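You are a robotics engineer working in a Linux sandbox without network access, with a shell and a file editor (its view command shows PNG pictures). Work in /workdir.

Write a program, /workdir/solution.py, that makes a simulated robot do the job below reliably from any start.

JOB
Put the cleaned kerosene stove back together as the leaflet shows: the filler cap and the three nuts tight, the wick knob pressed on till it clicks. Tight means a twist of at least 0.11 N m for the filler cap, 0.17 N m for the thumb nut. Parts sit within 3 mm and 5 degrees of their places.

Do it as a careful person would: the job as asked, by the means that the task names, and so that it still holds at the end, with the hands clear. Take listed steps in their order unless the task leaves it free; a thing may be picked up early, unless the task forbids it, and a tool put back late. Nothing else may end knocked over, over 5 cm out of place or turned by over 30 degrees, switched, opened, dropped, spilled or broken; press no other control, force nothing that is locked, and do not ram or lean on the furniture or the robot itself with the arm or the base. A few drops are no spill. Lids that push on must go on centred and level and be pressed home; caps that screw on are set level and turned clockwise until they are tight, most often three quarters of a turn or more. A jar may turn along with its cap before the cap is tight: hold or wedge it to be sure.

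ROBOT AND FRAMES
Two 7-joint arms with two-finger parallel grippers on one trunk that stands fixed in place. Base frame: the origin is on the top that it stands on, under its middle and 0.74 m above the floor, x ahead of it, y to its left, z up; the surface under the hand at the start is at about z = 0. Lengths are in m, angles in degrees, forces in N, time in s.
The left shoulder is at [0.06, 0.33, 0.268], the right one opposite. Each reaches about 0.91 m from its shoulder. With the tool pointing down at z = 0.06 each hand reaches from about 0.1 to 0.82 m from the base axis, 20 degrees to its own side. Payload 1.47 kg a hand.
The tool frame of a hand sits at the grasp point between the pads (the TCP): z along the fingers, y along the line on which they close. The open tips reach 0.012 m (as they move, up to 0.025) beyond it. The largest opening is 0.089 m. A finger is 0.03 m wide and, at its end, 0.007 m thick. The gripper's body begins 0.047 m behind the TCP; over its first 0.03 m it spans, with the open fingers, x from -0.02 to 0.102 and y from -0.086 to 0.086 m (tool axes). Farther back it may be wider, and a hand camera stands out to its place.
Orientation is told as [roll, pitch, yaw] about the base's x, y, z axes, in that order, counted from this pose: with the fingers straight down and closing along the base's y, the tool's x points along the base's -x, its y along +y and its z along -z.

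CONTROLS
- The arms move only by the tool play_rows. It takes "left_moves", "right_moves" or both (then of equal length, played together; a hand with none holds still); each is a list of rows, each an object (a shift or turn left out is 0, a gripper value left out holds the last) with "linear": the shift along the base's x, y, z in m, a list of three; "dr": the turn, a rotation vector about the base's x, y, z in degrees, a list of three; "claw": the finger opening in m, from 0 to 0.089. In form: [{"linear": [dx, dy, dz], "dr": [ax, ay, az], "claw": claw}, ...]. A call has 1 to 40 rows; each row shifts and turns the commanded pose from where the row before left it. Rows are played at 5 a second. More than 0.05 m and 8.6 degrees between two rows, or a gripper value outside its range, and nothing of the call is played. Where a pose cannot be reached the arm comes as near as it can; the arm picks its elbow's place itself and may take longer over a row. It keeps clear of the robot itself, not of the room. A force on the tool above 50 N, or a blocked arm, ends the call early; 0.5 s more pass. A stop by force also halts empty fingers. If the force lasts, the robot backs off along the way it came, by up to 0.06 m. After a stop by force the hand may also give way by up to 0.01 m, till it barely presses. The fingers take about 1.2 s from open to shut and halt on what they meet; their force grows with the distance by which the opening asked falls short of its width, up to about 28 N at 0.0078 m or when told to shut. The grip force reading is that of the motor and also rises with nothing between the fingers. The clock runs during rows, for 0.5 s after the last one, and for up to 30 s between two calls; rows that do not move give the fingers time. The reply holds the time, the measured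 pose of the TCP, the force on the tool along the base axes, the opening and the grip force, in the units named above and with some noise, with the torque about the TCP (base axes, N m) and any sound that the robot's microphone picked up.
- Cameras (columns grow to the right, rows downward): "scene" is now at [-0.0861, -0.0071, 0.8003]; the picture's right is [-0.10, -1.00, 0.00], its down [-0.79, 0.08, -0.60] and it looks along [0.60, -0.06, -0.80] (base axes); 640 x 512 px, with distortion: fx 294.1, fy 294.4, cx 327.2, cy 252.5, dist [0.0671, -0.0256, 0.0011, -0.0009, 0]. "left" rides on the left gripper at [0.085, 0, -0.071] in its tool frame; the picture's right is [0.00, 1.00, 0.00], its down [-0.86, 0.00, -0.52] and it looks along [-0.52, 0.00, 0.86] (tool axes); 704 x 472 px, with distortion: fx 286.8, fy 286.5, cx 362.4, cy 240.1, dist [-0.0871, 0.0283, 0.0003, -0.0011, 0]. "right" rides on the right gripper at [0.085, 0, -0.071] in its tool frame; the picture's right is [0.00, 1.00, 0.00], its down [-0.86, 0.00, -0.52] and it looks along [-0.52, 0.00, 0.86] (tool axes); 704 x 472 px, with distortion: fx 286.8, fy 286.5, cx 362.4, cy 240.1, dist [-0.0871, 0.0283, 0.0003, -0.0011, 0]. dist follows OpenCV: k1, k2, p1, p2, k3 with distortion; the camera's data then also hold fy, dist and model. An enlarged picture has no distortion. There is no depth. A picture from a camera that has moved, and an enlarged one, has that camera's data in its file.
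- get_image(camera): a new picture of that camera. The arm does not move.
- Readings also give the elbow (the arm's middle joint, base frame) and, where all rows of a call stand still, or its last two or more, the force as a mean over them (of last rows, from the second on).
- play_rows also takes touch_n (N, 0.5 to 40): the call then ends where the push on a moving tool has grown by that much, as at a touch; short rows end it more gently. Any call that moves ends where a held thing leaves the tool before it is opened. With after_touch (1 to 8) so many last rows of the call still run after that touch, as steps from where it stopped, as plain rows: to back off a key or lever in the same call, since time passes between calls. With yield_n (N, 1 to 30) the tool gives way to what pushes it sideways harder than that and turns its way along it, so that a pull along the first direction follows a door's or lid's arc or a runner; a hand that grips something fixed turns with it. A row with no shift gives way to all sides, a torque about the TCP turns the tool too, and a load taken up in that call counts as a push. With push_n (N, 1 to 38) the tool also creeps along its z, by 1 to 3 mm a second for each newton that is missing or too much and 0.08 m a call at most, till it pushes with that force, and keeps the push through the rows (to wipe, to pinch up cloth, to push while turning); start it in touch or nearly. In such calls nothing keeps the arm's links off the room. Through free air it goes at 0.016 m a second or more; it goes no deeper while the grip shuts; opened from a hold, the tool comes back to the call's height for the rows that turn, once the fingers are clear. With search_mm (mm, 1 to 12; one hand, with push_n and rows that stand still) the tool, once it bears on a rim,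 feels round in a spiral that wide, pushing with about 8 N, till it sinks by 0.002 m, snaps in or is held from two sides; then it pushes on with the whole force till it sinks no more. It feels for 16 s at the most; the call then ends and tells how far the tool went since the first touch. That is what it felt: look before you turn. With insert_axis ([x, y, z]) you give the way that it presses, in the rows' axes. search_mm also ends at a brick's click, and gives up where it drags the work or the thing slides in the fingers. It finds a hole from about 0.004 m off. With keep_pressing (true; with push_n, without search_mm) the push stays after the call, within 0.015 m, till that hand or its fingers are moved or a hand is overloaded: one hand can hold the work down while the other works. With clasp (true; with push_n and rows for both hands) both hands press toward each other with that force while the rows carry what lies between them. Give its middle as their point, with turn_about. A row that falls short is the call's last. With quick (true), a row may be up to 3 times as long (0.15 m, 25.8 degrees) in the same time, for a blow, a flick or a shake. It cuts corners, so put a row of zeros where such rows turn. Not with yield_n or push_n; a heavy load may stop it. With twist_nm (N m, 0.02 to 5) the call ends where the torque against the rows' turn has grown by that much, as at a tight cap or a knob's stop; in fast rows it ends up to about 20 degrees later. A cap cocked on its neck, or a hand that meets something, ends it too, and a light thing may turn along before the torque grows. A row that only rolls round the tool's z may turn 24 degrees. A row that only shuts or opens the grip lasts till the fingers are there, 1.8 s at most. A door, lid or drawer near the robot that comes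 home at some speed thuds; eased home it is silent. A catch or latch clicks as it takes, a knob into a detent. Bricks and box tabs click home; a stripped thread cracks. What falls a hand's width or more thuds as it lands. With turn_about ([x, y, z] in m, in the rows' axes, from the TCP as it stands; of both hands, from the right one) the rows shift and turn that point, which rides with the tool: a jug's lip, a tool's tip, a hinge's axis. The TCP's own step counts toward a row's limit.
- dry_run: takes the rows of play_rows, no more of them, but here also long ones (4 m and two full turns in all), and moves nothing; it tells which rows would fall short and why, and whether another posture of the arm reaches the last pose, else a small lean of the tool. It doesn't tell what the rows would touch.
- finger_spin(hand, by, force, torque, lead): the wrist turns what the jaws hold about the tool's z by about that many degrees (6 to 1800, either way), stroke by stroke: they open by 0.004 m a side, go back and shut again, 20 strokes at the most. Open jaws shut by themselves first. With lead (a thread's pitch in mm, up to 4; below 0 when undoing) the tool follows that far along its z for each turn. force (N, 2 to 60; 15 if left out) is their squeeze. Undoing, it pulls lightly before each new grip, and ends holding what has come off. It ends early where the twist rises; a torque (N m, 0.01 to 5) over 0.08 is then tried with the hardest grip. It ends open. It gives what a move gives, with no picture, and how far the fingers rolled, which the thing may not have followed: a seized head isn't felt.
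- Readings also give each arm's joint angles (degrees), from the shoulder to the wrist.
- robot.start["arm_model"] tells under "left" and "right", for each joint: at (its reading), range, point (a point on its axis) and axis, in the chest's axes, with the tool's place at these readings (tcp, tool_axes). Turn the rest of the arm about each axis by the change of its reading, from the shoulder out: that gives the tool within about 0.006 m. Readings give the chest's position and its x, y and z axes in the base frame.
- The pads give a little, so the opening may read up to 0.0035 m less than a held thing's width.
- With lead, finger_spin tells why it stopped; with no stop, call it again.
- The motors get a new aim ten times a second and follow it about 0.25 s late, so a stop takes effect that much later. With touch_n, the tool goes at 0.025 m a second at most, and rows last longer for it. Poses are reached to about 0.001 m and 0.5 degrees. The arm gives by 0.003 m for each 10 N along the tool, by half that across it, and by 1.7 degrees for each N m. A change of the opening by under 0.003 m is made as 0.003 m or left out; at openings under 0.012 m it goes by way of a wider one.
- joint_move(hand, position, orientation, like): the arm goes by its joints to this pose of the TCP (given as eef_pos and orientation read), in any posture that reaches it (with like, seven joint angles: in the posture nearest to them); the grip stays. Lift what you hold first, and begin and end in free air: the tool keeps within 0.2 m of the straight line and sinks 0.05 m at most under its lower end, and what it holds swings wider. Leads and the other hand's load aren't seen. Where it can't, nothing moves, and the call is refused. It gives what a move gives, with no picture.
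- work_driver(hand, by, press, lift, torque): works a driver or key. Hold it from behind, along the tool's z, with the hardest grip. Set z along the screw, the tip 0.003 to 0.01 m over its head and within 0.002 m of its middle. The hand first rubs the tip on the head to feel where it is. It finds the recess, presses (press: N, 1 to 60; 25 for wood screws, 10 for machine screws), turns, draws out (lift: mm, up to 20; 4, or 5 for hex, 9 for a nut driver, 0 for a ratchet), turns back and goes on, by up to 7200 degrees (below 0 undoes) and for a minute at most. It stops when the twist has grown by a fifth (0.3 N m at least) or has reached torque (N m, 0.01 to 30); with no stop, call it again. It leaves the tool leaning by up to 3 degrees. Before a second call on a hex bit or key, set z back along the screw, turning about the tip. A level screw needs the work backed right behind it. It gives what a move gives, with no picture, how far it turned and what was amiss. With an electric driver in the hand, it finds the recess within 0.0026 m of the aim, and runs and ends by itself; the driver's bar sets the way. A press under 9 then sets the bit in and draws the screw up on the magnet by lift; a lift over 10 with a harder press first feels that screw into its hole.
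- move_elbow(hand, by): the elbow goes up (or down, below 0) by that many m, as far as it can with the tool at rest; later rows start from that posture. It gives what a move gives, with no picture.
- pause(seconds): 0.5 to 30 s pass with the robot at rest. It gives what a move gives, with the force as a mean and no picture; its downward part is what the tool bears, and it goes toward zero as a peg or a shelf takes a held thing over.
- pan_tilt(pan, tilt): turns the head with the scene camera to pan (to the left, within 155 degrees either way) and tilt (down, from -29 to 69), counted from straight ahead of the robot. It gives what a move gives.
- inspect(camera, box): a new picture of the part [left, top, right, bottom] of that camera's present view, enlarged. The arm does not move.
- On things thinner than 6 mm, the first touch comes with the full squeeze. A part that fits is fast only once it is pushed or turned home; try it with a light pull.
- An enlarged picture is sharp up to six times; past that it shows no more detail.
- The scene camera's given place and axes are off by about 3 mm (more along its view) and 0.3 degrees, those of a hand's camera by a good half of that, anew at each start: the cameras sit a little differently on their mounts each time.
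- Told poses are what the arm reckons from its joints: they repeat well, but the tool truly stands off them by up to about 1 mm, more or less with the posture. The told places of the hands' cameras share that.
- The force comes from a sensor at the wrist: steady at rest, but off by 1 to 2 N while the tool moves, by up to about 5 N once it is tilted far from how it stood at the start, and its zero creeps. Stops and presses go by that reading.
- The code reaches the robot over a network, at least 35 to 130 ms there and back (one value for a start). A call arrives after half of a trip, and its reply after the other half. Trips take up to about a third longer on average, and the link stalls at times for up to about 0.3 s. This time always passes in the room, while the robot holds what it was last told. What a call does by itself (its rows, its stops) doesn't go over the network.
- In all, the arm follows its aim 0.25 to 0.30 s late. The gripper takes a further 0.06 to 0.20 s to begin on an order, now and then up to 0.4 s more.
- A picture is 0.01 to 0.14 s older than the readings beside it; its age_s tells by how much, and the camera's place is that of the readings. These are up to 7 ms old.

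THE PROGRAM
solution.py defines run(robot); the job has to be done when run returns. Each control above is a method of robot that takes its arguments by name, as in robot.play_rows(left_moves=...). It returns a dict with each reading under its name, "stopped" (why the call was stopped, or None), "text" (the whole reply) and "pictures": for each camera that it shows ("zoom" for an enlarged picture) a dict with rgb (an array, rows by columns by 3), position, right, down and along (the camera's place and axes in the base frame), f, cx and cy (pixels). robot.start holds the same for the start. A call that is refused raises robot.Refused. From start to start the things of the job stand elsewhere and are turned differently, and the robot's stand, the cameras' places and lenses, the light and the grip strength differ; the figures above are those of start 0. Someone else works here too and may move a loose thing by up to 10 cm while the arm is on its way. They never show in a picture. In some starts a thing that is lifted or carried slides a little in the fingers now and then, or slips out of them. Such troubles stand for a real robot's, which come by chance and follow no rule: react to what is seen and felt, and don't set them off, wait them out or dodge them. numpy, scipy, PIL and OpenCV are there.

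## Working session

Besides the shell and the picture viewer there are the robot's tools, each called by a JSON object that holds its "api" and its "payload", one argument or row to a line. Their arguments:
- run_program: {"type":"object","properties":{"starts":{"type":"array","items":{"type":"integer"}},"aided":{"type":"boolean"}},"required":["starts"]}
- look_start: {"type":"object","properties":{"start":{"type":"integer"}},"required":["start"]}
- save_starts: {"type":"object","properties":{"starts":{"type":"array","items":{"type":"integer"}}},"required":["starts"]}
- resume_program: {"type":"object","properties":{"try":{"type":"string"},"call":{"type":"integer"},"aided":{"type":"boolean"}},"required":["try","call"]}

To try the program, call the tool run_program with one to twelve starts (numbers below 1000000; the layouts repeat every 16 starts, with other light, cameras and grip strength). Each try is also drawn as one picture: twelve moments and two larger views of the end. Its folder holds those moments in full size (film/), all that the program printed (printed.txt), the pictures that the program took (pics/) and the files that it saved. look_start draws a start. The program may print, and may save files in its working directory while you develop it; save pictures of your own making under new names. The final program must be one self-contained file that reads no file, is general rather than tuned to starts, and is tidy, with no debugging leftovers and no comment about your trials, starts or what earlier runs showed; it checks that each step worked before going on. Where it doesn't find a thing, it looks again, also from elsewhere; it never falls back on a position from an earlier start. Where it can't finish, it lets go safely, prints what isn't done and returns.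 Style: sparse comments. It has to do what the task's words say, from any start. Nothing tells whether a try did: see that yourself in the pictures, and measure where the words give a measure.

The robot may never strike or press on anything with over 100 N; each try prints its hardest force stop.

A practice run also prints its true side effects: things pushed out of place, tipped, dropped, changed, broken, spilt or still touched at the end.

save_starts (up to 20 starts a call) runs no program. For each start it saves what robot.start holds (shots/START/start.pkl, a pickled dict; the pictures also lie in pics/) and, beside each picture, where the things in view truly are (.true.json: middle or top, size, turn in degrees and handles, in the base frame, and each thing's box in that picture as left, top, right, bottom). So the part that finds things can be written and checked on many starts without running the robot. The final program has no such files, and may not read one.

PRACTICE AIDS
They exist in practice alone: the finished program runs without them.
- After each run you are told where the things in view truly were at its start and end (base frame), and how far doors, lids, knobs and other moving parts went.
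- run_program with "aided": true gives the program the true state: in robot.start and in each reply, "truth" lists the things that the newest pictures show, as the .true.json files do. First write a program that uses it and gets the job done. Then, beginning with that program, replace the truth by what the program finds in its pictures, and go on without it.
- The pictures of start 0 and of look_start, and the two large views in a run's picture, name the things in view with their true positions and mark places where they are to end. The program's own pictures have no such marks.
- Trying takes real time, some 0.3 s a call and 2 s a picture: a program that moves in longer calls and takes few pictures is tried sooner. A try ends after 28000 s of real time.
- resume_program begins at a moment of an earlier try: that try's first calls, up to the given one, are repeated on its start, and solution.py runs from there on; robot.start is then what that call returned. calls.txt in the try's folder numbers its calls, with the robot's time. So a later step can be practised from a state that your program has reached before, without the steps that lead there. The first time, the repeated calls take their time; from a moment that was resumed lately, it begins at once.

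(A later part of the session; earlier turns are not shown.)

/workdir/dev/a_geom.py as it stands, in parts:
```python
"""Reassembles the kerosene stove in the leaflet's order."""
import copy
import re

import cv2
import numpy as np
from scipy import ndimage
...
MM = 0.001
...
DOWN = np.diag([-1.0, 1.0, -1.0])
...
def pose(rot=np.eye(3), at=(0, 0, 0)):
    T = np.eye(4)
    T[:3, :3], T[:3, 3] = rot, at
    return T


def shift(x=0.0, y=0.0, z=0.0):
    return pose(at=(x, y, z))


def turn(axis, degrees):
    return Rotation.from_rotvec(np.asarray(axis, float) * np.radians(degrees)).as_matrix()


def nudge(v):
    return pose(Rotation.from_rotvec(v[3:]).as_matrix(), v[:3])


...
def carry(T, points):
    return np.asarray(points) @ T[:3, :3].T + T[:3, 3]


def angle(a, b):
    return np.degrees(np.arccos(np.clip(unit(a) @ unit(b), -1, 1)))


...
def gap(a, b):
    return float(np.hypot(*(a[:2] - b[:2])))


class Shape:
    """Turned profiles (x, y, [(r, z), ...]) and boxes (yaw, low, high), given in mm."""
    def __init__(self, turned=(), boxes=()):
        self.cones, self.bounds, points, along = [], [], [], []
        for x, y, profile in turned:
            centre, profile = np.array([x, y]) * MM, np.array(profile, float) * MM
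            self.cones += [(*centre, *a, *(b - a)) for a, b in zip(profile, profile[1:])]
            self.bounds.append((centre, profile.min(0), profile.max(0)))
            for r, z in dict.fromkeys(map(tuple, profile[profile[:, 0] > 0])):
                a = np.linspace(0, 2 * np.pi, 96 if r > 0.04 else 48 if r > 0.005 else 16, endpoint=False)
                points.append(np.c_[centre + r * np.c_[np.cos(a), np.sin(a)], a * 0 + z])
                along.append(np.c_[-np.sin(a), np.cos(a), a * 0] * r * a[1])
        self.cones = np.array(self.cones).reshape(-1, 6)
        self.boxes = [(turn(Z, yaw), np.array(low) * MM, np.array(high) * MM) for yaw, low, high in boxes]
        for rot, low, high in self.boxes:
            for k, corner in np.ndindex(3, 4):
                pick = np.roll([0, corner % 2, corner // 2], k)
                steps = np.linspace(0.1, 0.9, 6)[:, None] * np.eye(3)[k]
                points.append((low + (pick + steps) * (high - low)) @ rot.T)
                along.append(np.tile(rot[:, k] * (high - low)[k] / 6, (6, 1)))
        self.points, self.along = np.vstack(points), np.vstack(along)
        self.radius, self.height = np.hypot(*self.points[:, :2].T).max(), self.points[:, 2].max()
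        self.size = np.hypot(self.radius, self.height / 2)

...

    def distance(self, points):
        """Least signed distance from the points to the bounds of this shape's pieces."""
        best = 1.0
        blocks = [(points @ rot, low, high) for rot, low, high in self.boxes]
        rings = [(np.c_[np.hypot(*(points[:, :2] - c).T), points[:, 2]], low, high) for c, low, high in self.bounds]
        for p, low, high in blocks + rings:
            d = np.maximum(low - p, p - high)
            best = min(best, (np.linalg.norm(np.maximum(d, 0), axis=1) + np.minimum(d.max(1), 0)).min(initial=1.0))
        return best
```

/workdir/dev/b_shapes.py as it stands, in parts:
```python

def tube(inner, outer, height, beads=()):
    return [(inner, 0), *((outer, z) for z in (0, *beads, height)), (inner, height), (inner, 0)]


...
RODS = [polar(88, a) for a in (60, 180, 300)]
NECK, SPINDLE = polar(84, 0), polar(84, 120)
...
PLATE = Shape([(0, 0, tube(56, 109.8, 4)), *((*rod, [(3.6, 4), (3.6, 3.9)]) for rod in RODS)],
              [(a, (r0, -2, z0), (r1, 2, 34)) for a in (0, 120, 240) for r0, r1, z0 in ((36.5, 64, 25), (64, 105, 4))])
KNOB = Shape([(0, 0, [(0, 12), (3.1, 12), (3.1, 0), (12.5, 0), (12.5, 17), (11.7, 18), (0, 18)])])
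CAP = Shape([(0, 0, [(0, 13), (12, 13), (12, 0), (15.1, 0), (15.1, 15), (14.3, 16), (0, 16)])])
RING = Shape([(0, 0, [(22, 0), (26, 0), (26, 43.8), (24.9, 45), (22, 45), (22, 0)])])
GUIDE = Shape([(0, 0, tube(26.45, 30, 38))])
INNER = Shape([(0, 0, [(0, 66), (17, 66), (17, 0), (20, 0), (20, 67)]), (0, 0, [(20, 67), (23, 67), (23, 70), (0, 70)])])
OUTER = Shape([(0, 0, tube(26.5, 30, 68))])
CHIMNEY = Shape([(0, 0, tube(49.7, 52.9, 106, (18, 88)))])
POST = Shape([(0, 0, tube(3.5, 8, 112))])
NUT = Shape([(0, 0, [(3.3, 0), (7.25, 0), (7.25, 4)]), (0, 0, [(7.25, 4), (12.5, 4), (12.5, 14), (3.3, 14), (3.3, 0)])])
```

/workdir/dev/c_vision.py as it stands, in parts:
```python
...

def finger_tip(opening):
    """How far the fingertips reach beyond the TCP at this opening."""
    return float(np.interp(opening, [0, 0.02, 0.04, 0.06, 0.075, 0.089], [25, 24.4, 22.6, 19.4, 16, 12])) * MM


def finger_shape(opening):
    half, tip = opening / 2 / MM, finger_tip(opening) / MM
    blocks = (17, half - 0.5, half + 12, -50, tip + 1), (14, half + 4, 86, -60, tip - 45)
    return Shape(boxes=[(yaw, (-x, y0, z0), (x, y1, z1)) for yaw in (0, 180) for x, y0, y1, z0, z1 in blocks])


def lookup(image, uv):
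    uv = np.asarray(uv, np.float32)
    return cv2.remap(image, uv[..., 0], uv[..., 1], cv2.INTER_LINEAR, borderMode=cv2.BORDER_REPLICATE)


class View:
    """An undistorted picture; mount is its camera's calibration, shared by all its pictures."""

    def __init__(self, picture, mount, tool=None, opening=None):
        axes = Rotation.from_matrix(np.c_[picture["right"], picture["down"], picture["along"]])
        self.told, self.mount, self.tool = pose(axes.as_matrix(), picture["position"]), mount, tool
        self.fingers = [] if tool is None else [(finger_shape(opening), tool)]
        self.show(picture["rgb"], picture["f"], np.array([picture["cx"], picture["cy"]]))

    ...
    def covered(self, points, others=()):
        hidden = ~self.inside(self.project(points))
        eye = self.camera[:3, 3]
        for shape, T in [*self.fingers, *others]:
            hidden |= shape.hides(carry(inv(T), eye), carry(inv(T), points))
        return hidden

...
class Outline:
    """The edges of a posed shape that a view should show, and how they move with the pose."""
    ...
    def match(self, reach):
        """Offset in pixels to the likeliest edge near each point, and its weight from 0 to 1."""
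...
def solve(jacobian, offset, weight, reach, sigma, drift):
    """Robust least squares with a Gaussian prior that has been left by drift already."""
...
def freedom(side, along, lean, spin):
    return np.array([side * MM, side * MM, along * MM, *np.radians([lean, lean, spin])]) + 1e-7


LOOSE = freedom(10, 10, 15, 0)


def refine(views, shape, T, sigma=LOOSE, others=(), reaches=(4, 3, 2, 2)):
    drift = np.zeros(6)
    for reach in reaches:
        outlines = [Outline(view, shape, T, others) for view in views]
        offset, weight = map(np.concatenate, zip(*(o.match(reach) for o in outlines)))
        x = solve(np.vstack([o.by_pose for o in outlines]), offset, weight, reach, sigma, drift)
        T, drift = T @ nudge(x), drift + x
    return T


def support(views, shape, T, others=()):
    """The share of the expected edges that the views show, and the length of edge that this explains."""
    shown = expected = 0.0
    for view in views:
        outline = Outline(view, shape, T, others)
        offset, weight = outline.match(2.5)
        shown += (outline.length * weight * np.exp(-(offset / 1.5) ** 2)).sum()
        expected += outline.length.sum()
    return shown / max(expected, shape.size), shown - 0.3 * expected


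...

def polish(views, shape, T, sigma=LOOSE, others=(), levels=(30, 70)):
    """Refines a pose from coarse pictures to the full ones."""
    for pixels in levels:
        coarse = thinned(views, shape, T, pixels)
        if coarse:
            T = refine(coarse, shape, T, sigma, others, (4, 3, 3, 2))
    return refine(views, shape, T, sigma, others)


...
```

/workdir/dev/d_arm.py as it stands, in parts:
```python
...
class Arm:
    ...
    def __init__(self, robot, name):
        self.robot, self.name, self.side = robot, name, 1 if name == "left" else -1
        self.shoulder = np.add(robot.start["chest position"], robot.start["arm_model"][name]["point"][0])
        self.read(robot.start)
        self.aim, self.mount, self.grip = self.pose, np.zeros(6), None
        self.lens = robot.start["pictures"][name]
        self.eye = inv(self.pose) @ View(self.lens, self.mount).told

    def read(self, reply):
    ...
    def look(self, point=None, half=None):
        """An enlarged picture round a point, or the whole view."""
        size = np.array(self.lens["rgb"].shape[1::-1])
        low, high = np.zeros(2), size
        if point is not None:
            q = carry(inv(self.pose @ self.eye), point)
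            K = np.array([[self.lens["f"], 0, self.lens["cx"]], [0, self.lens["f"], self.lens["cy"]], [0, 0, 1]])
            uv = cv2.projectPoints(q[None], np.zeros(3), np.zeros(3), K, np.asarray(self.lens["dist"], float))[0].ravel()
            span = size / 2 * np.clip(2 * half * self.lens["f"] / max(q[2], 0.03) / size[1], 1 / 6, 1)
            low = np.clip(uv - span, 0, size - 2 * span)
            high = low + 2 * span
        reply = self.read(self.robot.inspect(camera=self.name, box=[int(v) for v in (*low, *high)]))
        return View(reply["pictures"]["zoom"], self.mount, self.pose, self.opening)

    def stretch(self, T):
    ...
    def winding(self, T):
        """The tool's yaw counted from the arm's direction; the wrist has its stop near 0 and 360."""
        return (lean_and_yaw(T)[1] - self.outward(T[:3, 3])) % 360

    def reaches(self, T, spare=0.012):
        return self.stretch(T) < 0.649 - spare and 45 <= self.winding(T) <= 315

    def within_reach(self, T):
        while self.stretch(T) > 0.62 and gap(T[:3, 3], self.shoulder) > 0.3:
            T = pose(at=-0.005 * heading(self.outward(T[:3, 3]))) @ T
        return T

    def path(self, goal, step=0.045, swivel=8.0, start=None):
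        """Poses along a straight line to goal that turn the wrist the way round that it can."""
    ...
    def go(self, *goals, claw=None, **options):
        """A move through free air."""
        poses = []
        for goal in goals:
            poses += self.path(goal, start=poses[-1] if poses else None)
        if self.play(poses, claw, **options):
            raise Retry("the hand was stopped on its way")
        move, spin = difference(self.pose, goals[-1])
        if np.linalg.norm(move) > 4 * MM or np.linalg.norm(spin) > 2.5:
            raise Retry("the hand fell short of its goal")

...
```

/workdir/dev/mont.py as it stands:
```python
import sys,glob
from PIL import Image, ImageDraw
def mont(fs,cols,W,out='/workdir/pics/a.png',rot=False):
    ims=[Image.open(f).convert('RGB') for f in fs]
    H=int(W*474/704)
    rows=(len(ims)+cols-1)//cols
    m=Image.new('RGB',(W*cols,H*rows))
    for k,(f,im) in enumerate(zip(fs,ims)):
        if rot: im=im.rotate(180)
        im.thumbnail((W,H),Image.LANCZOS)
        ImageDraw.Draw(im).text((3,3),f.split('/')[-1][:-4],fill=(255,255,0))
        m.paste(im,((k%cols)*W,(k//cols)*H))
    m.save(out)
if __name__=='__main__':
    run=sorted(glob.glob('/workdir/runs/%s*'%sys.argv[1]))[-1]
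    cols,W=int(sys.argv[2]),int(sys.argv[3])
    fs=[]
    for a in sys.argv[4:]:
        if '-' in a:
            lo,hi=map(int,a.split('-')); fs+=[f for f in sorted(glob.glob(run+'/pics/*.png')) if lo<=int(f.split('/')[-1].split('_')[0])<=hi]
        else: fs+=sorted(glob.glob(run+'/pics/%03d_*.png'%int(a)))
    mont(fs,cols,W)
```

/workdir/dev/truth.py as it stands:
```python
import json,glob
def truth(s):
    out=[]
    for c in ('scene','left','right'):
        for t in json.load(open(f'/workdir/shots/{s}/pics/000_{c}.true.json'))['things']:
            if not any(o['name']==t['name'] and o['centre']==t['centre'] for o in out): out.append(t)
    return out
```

```bash
cd /workdir; ls start0/pics shots/0/pics runs/009_start0 runs/009_start0/pics; cat runs/009_start0/calls.txt | head -30; python3 - <<'E'
import sys; sys.path.insert(0,'dev')
from truth import truth
for t in truth(0): print(t)
E
```

```text
runs/009_start0:
calls.txt
data.pkl
film
film.png
pics
printed.txt
solution.py

runs/009_start0/pics:
000_left.json
000_left.png
000_right.json
000_right.png
000_scene.json
000_scene.png
005_zoom.json
005_zoom.png
007_zoom.json
007_zoom.png
010_zoom.json
010_zoom.png
012_zoom.json
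012_zoom.png
014_zoom.json
014_zoom.png
017_zoom.json
017_zoom.png
019_zoom.json
019_zoom.png
021_zoom.json
021_zoom.png
024_zoom.json
024_zoom.png
026_zoom.json
026_zoom.png

shots/0/pics:
000_left.json
000_left.png
000_left.true.json
000_right.json
000_right.png
000_right.true.json
000_scene.json
000_scene.png
000_scene.true.json

start0/pics:
000_left.json
000_left.png
000_right.json
000_right.png
000_scene.json
000_scene.png
1 3.2 s play_rows
2 6.2 s play_rows
3 8.0 s play_rows
4 8.0 s inspect
5 9.8 s play_rows
6 9.9 s inspect
7 11.7 s play_rows
8 11.8 s inspect
9 13.6 s play_rows
10 13.6 s inspect
11 16.3 s play_rows
12 16.4 s inspect
13 18.2 s play_rows
14 18.2 s inspect
15 20.3 s play_rows
16 20.4 s inspect
17 22.2 s play_rows
18 22.2 s inspect
19 24.0 s play_rows
20 24.1 s inspect
21 27.7 s play_rows
22 27.8 s inspect
{'name': 'kerosene stove tank', 'centre': [0.447, 0.013, 0.094], 'size': [0.22, 0.22, 0.187], 'yaw': 91.0, 'tilt': 0, 'foot_top_z': [0.0, 0.187], 'box': [269, 218, 340, 300]}
{'name': 'wick ring', 'centre': [0.516, -0.175, 0.029], 'size': [0.052, 0.052, 0.045], 'yaw': -52.0, 'tilt': 16, 'foot_top_z': [-0.003, 0.06], 'box': [351, 234, 369, 255]}
{'name': 'wick guide', 'centre': [0.517, -0.306, 0.027], 'size': [0.06, 0.06, 0.038], 'yaw': -169.0, 'tilt': 0, 'foot_top_z': [0.008, 0.046], 'box': [388, 231, 409, 253]}
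{'name': 'inner flame tube', 'centre': [0.656, -0.465, 0.021], 'size': [0.046, 0.046, 0.07], 'yaw': 67.0, 'tilt': 87, 'foot_top_z': [-0.013, 0.056], 'box': [425, 200, 440, 221]}
{'name': 'outer flame tube', 'centre': [0.368, -0.262, 0.042], 'size': [0.06, 0.06, 0.068], 'yaw': -98.0, 'tilt': 0, 'foot_top_z': [0.008, 0.076], 'box': [385, 263, 409, 292]}
{'name': 'stove chimney', 'centre': [0.416, -0.467, 0.06], 'size': [0.106, 0.106, 0.106], 'yaw': 104.0, 'tilt': 8, 'foot_top_z': [-0.002, 0.121], 'box': [436, 232, 488, 280]}
{'name': 'stove top plate', 'centre': [0.468, 0.287, 0.035], 'size': [0.217, 0.22, 0.034], 'yaw': 94.0, 'tilt': 0, 'foot_top_z': [0.018, 0.052], 'box': [180, 237, 254, 300]}
{'name': 'spacer post', 'centre': [0.596, -0.376, 0.064], 'size': [0.016, 0.016, 0.112], 'yaw': 90.0, 'tilt': 0, 'foot_top_z': [0.008, 0.12], 'box': [409, 202, 421, 229]}
{'name': 'spacer post', 'centre': [0.596, -0.306, 0.064], 'size': [0.016, 0.016, 0.112], 'yaw': 90.0, 'tilt': 0, 'foot_top_z': [0.008, 0.12], 'box': [390, 203, 401, 229]}
{'name': 'spacer post', 'centre': [0.596, -0.236, 0.064], 'size': [0.016, 0.016, 0.112], 'yaw': 90.0, 'tilt': 0, 'foot_top_z': [0.008, 0.12], 'box': [371, 206, 379, 231]}
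{'name': 'filler cap', 'centre': [0.607, 0.151, 0.013], 'size': [0.031, 0.031, 0.016], 'yaw': 114.0, 'tilt': 21, 'foot_top_z': [-0.002, 0.027], 'box': [259, 229, 269, 239]}
{'name': 'wick knob', 'centre': [0.632, 0.397, 0.017], 'size': [0.026, 0.026, 0.018], 'yaw': 152.0, 'tilt': 0, 'foot_top_z': [0.008, 0.026], 'box': [187, 228, 197, 237]}
{'name': 'thumb nut', 'centre': [0.651, 0.254, 0.011], 'size': [0.025, 0.024, 0.014], 'yaw': -132.0, 'tilt': 41, 'foot_top_z': [-0.006, 0.027], 'box': [231, 225, 239, 229]}
{'name': 'thumb nut', 'centre': [0.562, 0.436, 0.009], 'size': [0.025, 0.024, 0.014], 'yaw': 122.0, 'tilt': 17, 'foot_top_z': [-0.003, 0.02], 'box': [171, 247, 180, 255]}
{'name': 'thumb nut', 'centre': [0.62, 0.2, 0.015], 'size': [0.025, 0.024, 0.014], 'yaw': 91.0, 'tilt': 0, 'foot_top_z': [0.008, 0.022], 'box': [246, 228, 253, 235]}
{'name': 'stove leaflet', 'centre': [0.187, -0.044, 0.133], 'size': [0.42, 0.193, 0.265], 'yaw': 85.0, 'tilt': 0, 'foot_top_z': [0.0, 0.265], 'box': [220, 315, 445, 390]}
```

View /workdir/start0/pics/000_scene.png

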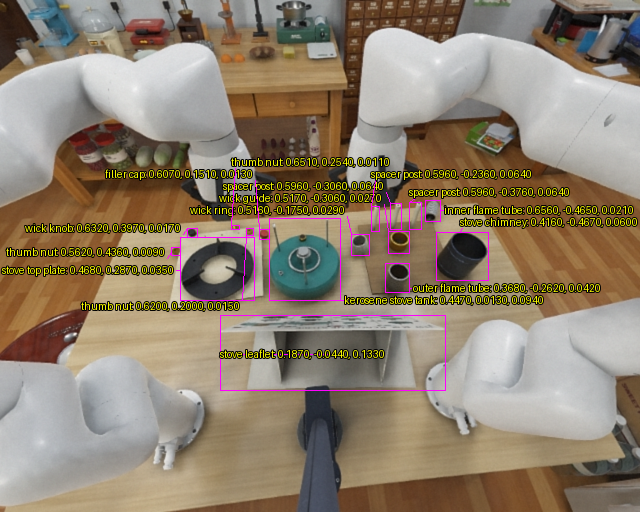

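```bash
cd /workdir; python3 dev/mont.py 009_start0 3 620 5-26; cp pics/a.png pics/b.png; python3 dev/mont.py 009_start12 3 620 5-30; cat start0/pics/000_left.json; cat runs/009_start0/printed.txt | tail -30
```

```text
{"position": [0.283, 0.1337, 0.4352], "right": [0.0001, 1.0, 0.0008], "down": [0.8557, -0.0004, 0.5175], "along": [0.5175, 0.0007, -0.8557], "f": 286.8, "cx": 362.4, "cy": 240.1, "fy": 286.5, "dist": [-0.0871, 0.0283, 0.0003, -0.0011, 0], "model": "radial", "age_s": 0.041}[38.2, 0.7, -51.3, 99.7, 0.6, 80.0, 76.7]
[40.8, 0.5, -53.5, 99.8, 0.2, 79.9, 76.9]
```

View /workdir/pics/b.png

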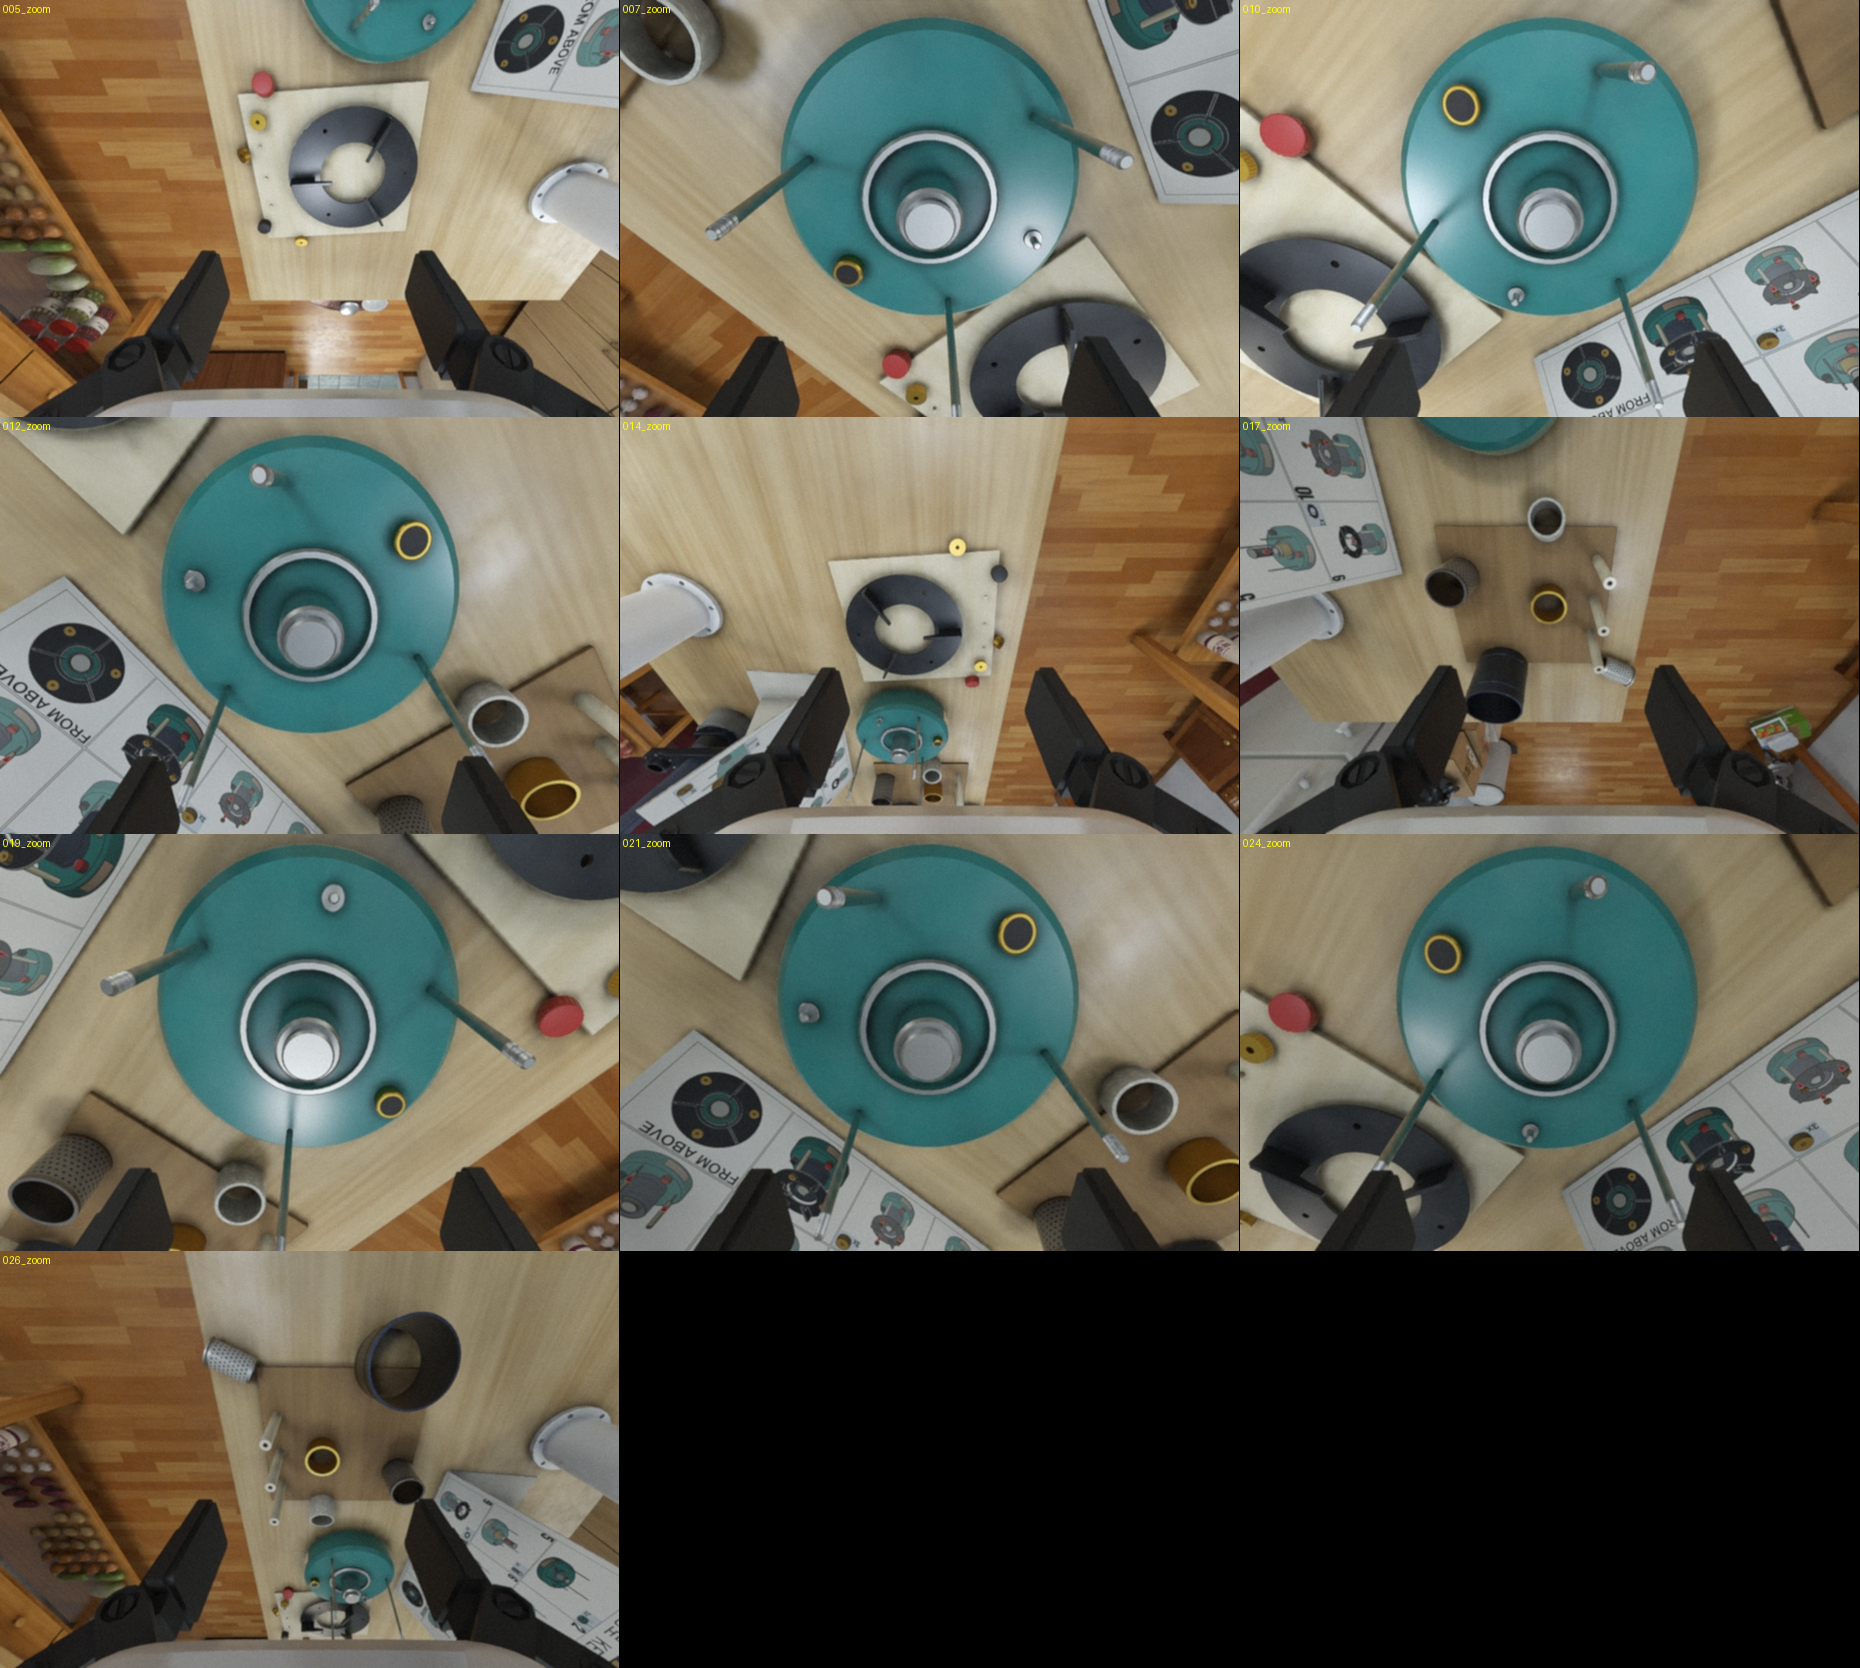

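```bash
cd /workdir/dev; python3 - <<'E'
import re
s=open('a_geom.py').read()
a=s.index('    def distance(self, points):'); b=s.index('def tube(')
s=s[:a]+'''    @functools.cache
    def skin(self, spacing=2 * MM):
        """Points all over the surface."""
        def steps(length):
            return np.linspace(0, 1, int(np.ceil(length / spacing)) + 1)

        points = []
        for x, y, r, z, dr, dz in self.cones:
            for s in steps(np.hypot(dr, dz)):
                a = 2 * np.pi * steps(2 * np.pi * (r + s * dr))
                points.append(np.c_[x + (r + s * dr) * np.cos(a), y + (r + s * dr) * np.sin(a), a * 0 + z + s * dz])
        for rot, low, high in self.boxes:
            grid = np.stack(np.meshgrid(*map(steps, high - low)), -1).reshape(-1, 3)
            points.append((low + grid[((grid == 0) | (grid == 1)).any(1)] * (high - low)) @ rot.T)
        return np.vstack(points)


'''+s[b:] if 'def tube(' in s else None
E
grep -n "def tube" *.py; python3 - <<'E'
import json
for s in range(16):
    for t in json.load(open(f'/workdir/shots/{s}/pics/000_scene.true.json'))['things']:
        if 'leaflet' in t['name'] or 'tank' in t['name']: print(s,t['name'][-7:],t['centre'],t['size'],t['yaw'],t['foot_top_z'])
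E
```

```text
b_shapes.py:3:def tube(inner, outer, height, beads=()):
0 ve tank [0.447, 0.013, 0.094] [0.22, 0.22, 0.187] 91.0 [0.0, 0.187]
0 leaflet [0.187, -0.044, 0.133] [0.42, 0.193, 0.265] 85.0 [0.0, 0.265]
1 ve tank [0.549, 0.04, 0.094] [0.22, 0.22, 0.187] 98.0 [0.0, 0.187]
1 leaflet [0.202, 0.034, 0.133] [0.42, 0.193, 0.265] 86.0 [0.0, 0.265]
2 ve tank [0.543, 0.068, 0.094] [0.22, 0.22, 0.187] 90.0 [0.0, 0.187]
2 leaflet [0.241, 0.152, 0.133] [0.42, 0.193, 0.265] 90.0 [0.0, 0.265]
3 ve tank [0.54, 0.036, 0.094] [0.22, 0.22, 0.187] -83.0 [0.0, 0.187]
4 ve tank [0.509, 0.071, 0.094] [0.22, 0.22, 0.187] 81.0 [0.0, 0.187]
4 leaflet [0.216, 0.024, 0.133] [0.42, 0.193, 0.265] 84.0 [0.0, 0.265]
5 ve tank [0.531, -0.084, 0.094] [0.22, 0.22, 0.187] 6.0 [0.0, 0.187]
5 leaflet [0.177, 0.031, 0.133] [0.42, 0.193, 0.265] 91.0 [0.0, 0.265]
6 ve tank [0.608, 0.014, 0.094] [0.22, 0.22, 0.187] -10.0 [0.0, 0.187]
6 leaflet [0.259, 0.028, 0.133] [0.42, 0.193, 0.265] 88.0 [0.0, 0.265]
7 ve tank [0.528, 0.046, 0.094] [0.22, 0.22, 0.187] 83.0 [0.0, 0.187]
7 leaflet [0.228, 0.16, 0.133] [0.42, 0.193, 0.265] 90.0 [0.0, 0.265]
8 ve tank [0.486, 0.07, 0.094] [0.22, 0.22, 0.187] 101.0 [0.0, 0.187]
8 leaflet [0.188, -0.02, 0.133] [0.42, 0.193, 0.265] 94.0 [0.0, 0.265]
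9 ve tank [0.521, 0.112, 0.094] [0.22, 0.22, 0.187] -102.0 [0.0, 0.187]
10 ve tank [0.532, 0.015, 0.094] [0.22, 0.22, 0.187] -83.0 [0.0, 0.187]
11 ve tank [0.631, 0.019, 0.094] [0.22, 0.22, 0.187] -82.0 [0.0, 0.187]
11 leaflet [0.229, 0.026, 0.133] [0.42, 0.193, 0.265] 94.0 [0.0, 0.265]
12 ve tank [0.621, -0.073, 0.094] [0.22, 0.22, 0.187] 105.0 [0.0, 0.187]
13 ve tank [0.513, -0.064, 0.094] [0.22, 0.22, 0.187] 103.0 [0.0, 0.187]
14 ve tank [0.573, -0.066, 0.094] [0.22, 0.22, 0.187] -174.0 [0.0, 0.187]
14 leaflet [0.229, -0.106, 0.133] [0.42, 0.193, 0.265] 90.0 [0.0, 0.265]
15 ve tank [0.502, -0.063, 0.094] [0.22, 0.22, 0.187] 84.0 [0.0, 0.187]
15 leaflet [0.234, 0.025, 0.133] [0.42, 0.193, 0.265] 80.0 [0.0, 0.265]Traceback (most recent call last):
  File "<stdin>", line 3, in <module>
ValueError: substring not found
```

```bash
cd /workdir/dev; python3 - <<'E'
s=open('a_geom.py').read()
a=s.index('    def distance(self, points):')
s=s[:a]+'''    def skin(self, spacing=2 * MM):
        """Points all over the surface."""
        def steps(length):
            return np.linspace(0, 1, int(np.ceil(length / spacing)) + 1)

        if spacing not in self.skins:
            points = []
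            for x, y, r, z, dr, dz in self.cones:
                for s in steps(np.hypot(dr, dz)):
                    a = 2 * np.pi * steps(2 * np.pi * (r + s * dr))
                    points.append(np.c_[np.cos(a), np.sin(a), 0 * a] * (r + s * dr) + [x, y, z + s * dz])
            for rot, low, high in self.boxes:
                grid = np.stack(np.meshgrid(*map(steps, high - low)), -1).reshape(-1, 3)
                points.append((low + grid[((grid == 0) | (grid == 1)).any(1)] * (high - low)) @ rot.T)
            self.skins[spacing] = np.vstack(points)
        return self.skins[spacing]
'''
s=s.replace("self.cones, self.bounds, points, along = [], [], [], []","self.cones, self.skins, points, along = [], {}, [], []")
s=s.replace("            self.bounds.append((centre, profile.min(0), profile.max(0)))\n","")
s=s.replace("import copy\nimport re\n","import copy\nimport functools\nimport itertools\nimport re\n")
s=s.replace('''def nudge(v):''','''def spun(degrees):
    return pose(turn(Z, degrees))


def raised(T, height):
    return shift(z=height) @ T


def nudge(v):''')
open('a_geom.py','w').write(s)

s=open('b_shapes.py').read()
s+='''LEAFLET = Shape(boxes=[(0, (-195, -212, 30 * k), (-15 * k, 212, 30 * k + 30)) for k in range(9)])


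def finger_tip(opening):
    """How far the fingertips reach beyond the TCP at this opening."""
    return float(np.interp(opening / MM, [4, 20, 35, 55, 70, 89], [24.8, 25.3, 24.7, 22.5, 19.5, 12.4])) * MM


@functools.lru_cache(None)
def gripper(opening_mm):
    """The fingers and the rest of the hand, in the tool's frame."""
    half, tip, wide = opening_mm / 2, finger_tip(opening_mm * MM) / MM, 65 + opening_mm / 4

    def pair(*blocks):
        return [(yaw, (-x, y0, z0), (x, y1, z1)) for yaw in (0, 180) for x, y0, y1, z0, z1 in blocks]

    fingers = pair((12.5, half, half + 7, tip - 2, tip), (15, half, half + 7, tip - 39, tip - 2),
                   (8, half + 7, half + 13, tip - 39, tip - 8), (13, half, half + 17, tip - 52, tip - 39))
    body = pair((14, half + 10, half + 38, tip - 66, tip - 48), (16, 40, wide, -110, tip - 64), (20, 0, 55, -90, -47),
                (37, 0, 55, -160, -90), (48, 0, 48, -300, -160))
    return Shape(boxes=fingers), Shape(boxes=[*body, (0, (20, -25, -105), (102, 25, -58)), (0, (-58, -18, -130), (-35, 18, -85))])
'''
open('b_shapes.py','w').write(s)

s=open('c_vision.py').read()
a=s.index('def finger_tip'); b=s.index('def lookup')
s=s[:a]+s[b:]
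s=s.replace('''    def __init__(self, picture, mount, tool=None, opening=None):
        axes = Rotation.from_matrix(np.c_[picture["right"], picture["down"], picture["along"]])
        self.told, self.mount, self.tool = pose(axes.as_matrix(), picture["position"]), mount, tool
        self.fingers = [] if tool is None else [(finger_shape(opening), tool)]
''','''    def __init__(self, picture, mount, hands=()):
        axes = Rotation.from_matrix(np.c_[picture["right"], picture["down"], picture["along"]])
        self.told, self.mount, self.hands = pose(axes.as_matrix(), picture["position"]), mount, list(hands)
''')
s=s.replace("[*self.fingers, *others]","[*self.hands, *others]")
a=s.index('def refine('); b=s.index('def support(')
s=s[:a]+'''def refine(views, shape, T, sigma=LOOSE, others=(), reaches=(4, 3, 2, 2), sway=FIXED):
    """Fits a pose to the pictures' edges and, as far as sway allows, their camera's mount too."""
    drift = np.zeros(12)
    for reach in reaches:
        outlines = [Outline(view, shape, T, others) for view in views]
        offset, weight = map(np.concatenate, zip(*(o.match(reach) for o in outlines)))
        x = solve(np.vstack([np.c_[o.by_pose, o.by_mount] for o in outlines]), offset, weight, reach, np.r_[sigma, sway], drift)
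        T, drift = T @ nudge(x[:6]), drift + x
        views[0].mount += x[6:]
    return T


'''+s[b:]
s=s.replace("LOOSE = freedom(10, 10, 15, 0)","FIXED, LOOSE, SLIDING = freedom(0, 0, 0, 0), freedom(10, 10, 15, 0), freedom(10, 0, 0, 5)")
s=s.replace("others=(), levels=(30, 70)):","others=(), levels=(30, 70), sway=FIXED):")
s=s.replace("others, (4, 3, 3, 2))\n    return refine(views, shape, T, sigma, others)","others, (4, 3, 3, 2), sway)\n    return refine(views, shape, T, sigma, others, sway=sway)")
s=s.replace("+ 1e-7\n","+ 1e-9\n")
open('c_vision.py','w').write(s)
E
grep -n "1e-" c_vision.py; cat /workdir/start0/pics/000_scene.json; python3 - <<'E'
import pickle
d=pickle.load(open('/workdir/shots/0/start.pkl','rb'))
print(d.keys()); print(d['text'][:1500])
E
```

```text
37:        return eye + ray * (z - eye[2]) / np.minimum(ray[..., 2:], -1e-3)
106:        offset = np.arange(-span, span + 1) + (before - after) / np.minimum(2 * (before - 2 * here + after), -1e-9)
130:    return np.array([side * MM, side * MM, along * MM, *np.radians([lean, lean, spin])]) + 1e-9
{"position": [-0.0861, -0.0071, 0.8003], "right": [-0.0956, -0.9954, 0.0], "down": [-0.7939, 0.0762, -0.6033], "along": [0.6005, -0.0577, -0.7975], "f": 294.1, "cx": 327.2, "cy": 252.5, "fy": 294.4, "dist": [0.0671, -0.0256, 0.0011, -0.0009, 0], "model": "radial", "age_s": 0.035}dict_keys(['stopped', 'text', 'time_s', 'left_eef_pos', 'left_orientation', 'left_wrist_force', 'left_torque', 'left_gripper_width', 'left_finger_force', 'left_joint angles', 'left_elbow', 'right_eef_pos', 'right_orientation', 'right_wrist_force', 'right_torque', 'right_gripper_width', 'right_finger_force', 'right_joint angles', 'right_elbow', 'chest position', 'chest axes', 'head pan, tilt', 'pictures', 'arm_model'])
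time_s: 0.0
left_eef_pos: [0.3681, 0.1334, 0.3647]
left_orientation: [0.0, 0.0, 0.0]
left_wrist_force: [0.0, 0.0, 0.0]
left_torque: [0.0, 0.0, 0.0]
left_gripper_width: 0.0888
left_finger_force: 0.0
left_joint angles: [60.8, -23.5, -21.9, 115.6, -8.6, 86.4, -138.9]
left_elbow: [0.042, 0.4032, 0.556]
right_eef_pos: [0.3662, -0.1384, 0.3742]
right_orientation: [0.0, -0.1, 0.0]
right_wrist_force: [0.0, 0.0, 0.0]
right_torque: [0.0, 0.0, 0.0]
right_gripper_width: 0.0888
right_finger_force: 0.1
right_joint angles: [57.5, -23.6, -19.4, 114.4, -7.7, 88.0, -140.2]
right_elbow: [0.036, -0.4001, 0.5558]
chest position: [-0.0001, -0.0001, 0.2681]
chest axes: [[1.0, 0.0, 0.0], [0.0, 1.0, 0.0], [0.0, 0.0, 1.0]]
head pan, tilt: [-5.5, 52.9]
```

```bash
cd /workdir/dev; python3 - <<'E'
s=open('b_shapes.py').read()
s=s.replace('''"""The fingers and the rest of the hand, in the tool's frame."""''','''"""The fingers, the body and the camera of a hand, in the tool's frame."""''')
s=s.replace('''    return Shape(boxes=fingers), Shape(boxes=[*body, (0, (20, -25, -105), (102, 25, -58)), (0, (-58, -18, -130), (-35, 18, -85))])
''','''    camera = [(0, (20, -25, -105), (102, 25, -58)), (0, (-58, -18, -130), (-35, 18, -85))]
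    return Shape(boxes=fingers), Shape(boxes=body), Shape(boxes=camera)
''')
open('b_shapes.py','w').write(s)

s=open('d_arm.py').read()
s=s.replace('''        self.aim, self.mount, self.grip = self.pose, np.zeros(6), None
''','''        self.aim, self.mount, self.grip, self.other = self.pose, np.zeros(6), None, None
''')
s=s.replace('''        return View(reply["pictures"]["zoom"], self.mount, self.pose, self.opening)
''','''        return View(reply["pictures"]["zoom"], self.mount, self.hand()[:2] + self.other.hand())

    def hand(self):
        return [(shape, self.pose) for shape in gripper(round(self.opening / MM))]
''')
s=s.replace('''            poses += self.path(goal, start=poses[-1] if poses else None)
''','''            poses += poses[-1:] + self.path(goal, start=poses[-1] if poses else None)
''')
open('d_arm.py','w').write(s)
E
cat > e_plan.py <<'E'


class Part:
    """A loose part. Jaws close across hold (mm, in the part's frame) and reach depth beyond it; entry is the
    height at which it meets what guides it, seat the one at which it ends."""

    def __init__(self, name, shape, hold, depth, width, places, entry, seat, twist=0.0):
        self.name, self.shape, self.places, self.twist = name, shape, places, twist
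        self.hold, self.depth, self.width, self.entry, self.seat = (np.array(v) * MM for v in (hold, depth, width, entry, seat))
        self.spins = np.arange(0, 360, 120 if shape is PLATE else 10)
        self.opening = max(self.width + 10 * MM, 14 * MM)
        self.at, self.place = None, None

    def grasps(self):
        """Tool poses in the part's frame, with their costs."""
        for lean, less, flip in itertools.product(range(-60, 61, 10), (0, 2, 4), (0, 180)[:1 + self.hold[:2].any()]):
            back = self.depth - less * MM - finger_tip(self.width)
            yield abs(lean) / 15 + less / 3, pose(turn(Z, flip) @ turn(Y, lean) @ DOWN, self.hold) @ shift(z=back)

    def lowest(self, T):
        return carry(T, self.shape.points)[:, 2].min()


def make_parts():
    centre = [np.zeros(2)]
    return [Part("wick knob", KNOB, (0, 0, 10), 6, 25, [SPINDLE], 76, 64),
            Part("filler cap", CAP, (0, 0, 9), 5, 30, [NECK], 73, 60, twist=0.18),
            Part("wick ring", RING, (0, 0, 33), 12, 52, centre, 100, 60),
            Part("wick guide", GUIDE, (0, 0, 27), 11, 60, centre, 105, 60),
            Part("inner flame tube", INNER, (0, 0, 68.5), 12, 46, centre, 108, 100),
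            Part("outer flame tube", OUTER, (0, 0, 54), 14, 60, centre, 105, 98),
            Part("chimney", CHIMNEY, (0, 50.2, 94), 12, 5.5, centre, 67, 60),
            *(Part("spacer post", POST, (0, 0, 90), 16, 16, RODS, 187, 60) for _ in RODS),
            Part("top plate", PLATE, (52, 0, 29), 18, 4, centre, 187, 172),
            *(Part("thumb nut", NUT, (0, 0, 9), 3.5, 25, RODS, 187, 176, twist=0.25) for _ in RODS)]


class Terrain:
    """The heights of known things on a 1 mm grid, widened by several margins."""
    CORNER, CELLS = np.array([0.0, -0.8]), np.array([900, 1600])

    def __init__(self, things):
        heights = np.zeros(self.CELLS, np.float32)
        for shape, T in things:
            points = carry(T, shape.skin())
            np.maximum.at(heights, self.cells(points), points[:, 2])
        self.maps = {}
        for margin in range(2, 17, 2):
            heights = self.maps[margin] = cv2.dilate(heights, cv2.getStructuringElement(cv2.MORPH_ELLIPSE, (5, 5)))

    def cells(self, points):
        return tuple(np.moveaxis(np.clip(((points[..., :2] - self.CORNER) / MM + 0.5).astype(int), 0, self.CELLS - 1), -1, 0))

    def headroom(self, poses, points, margins):
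        """How far the points stay above everything, for each margin and pose."""
        poses = np.asarray(poses)
        points = points @ poses[:, :3, :3].transpose(0, 2, 1) + poses[:, None, :3, 3]
        cells = self.cells(points)
        return np.array([(points[..., 2] - self.maps[margin][cells]).min(1) for margin in margins])

    def crowding(self, poses, opening):
        """A cost for bringing the hand straight down to each of the poses; infinite where it would touch."""
        fingers, *rest = (shape.skin(6 * MM) for shape in gripper(round(opening / MM)))
        tight = np.vstack([self.headroom(poses, fingers, (2, 4)) < 1 * MM,
                           self.headroom(poses, np.vstack(rest), (4, 8, 16)) < np.c_[[3, 6, 12]] * MM])
        return np.where(tight, np.c_[[np.inf, 1.0, np.inf, 2.0, 0.7]], 0).sum(0)

    def costs(self, arm, part, T, grasp, rise):
        """The cost of the grasp at each spin about the axis of the part at T, from up to rise above."""
        poses = np.array([T @ spun(a) @ grasp for a in part.spins])
        cost = np.array([arm.effort(P, rise) for P in poses])
        able = np.isfinite(cost)
        if able.any():
            cost[able] += self.crowding(poses[able], part.opening)
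        return cost


def strokes(cost):
    """For each spin, how many steps a clockwise turn can go on from there."""
    able = np.isfinite(cost)
    return np.array([np.argmin(np.r_[np.roll(able, -1 - i)[::-1], False]) - 1 for i in range(len(able))])
E
python3 - <<'E'
s=open('/workdir/dev/d_arm.py').read()
a=s.index('    def reaches('); b=s.index('    def within_reach')
s=s[:a]+'''    def effort(self, T, rise=0.0):
        """A cost for a tool pose that has to be left upward; infinite where the arm cannot do so."""
        stretch, off, lean = max(self.stretch(T), self.stretch(raised(T, rise))), abs(self.winding(T) - 180), angle(T[:3, 2], -Z)
        if stretch > 0.638 or off > 135 or lean > 52 or gap(T[:3, 3], self.shoulder) < 0.2:
            return np.inf
        return max(stretch - 0.6, 0) / 0.04 + (off / 135) ** 4 + (lean / 30) ** 2

'''+s[b:]
open('/workdir/dev/d_arm.py','w').write(s)
E
```

```text
(no output)
```

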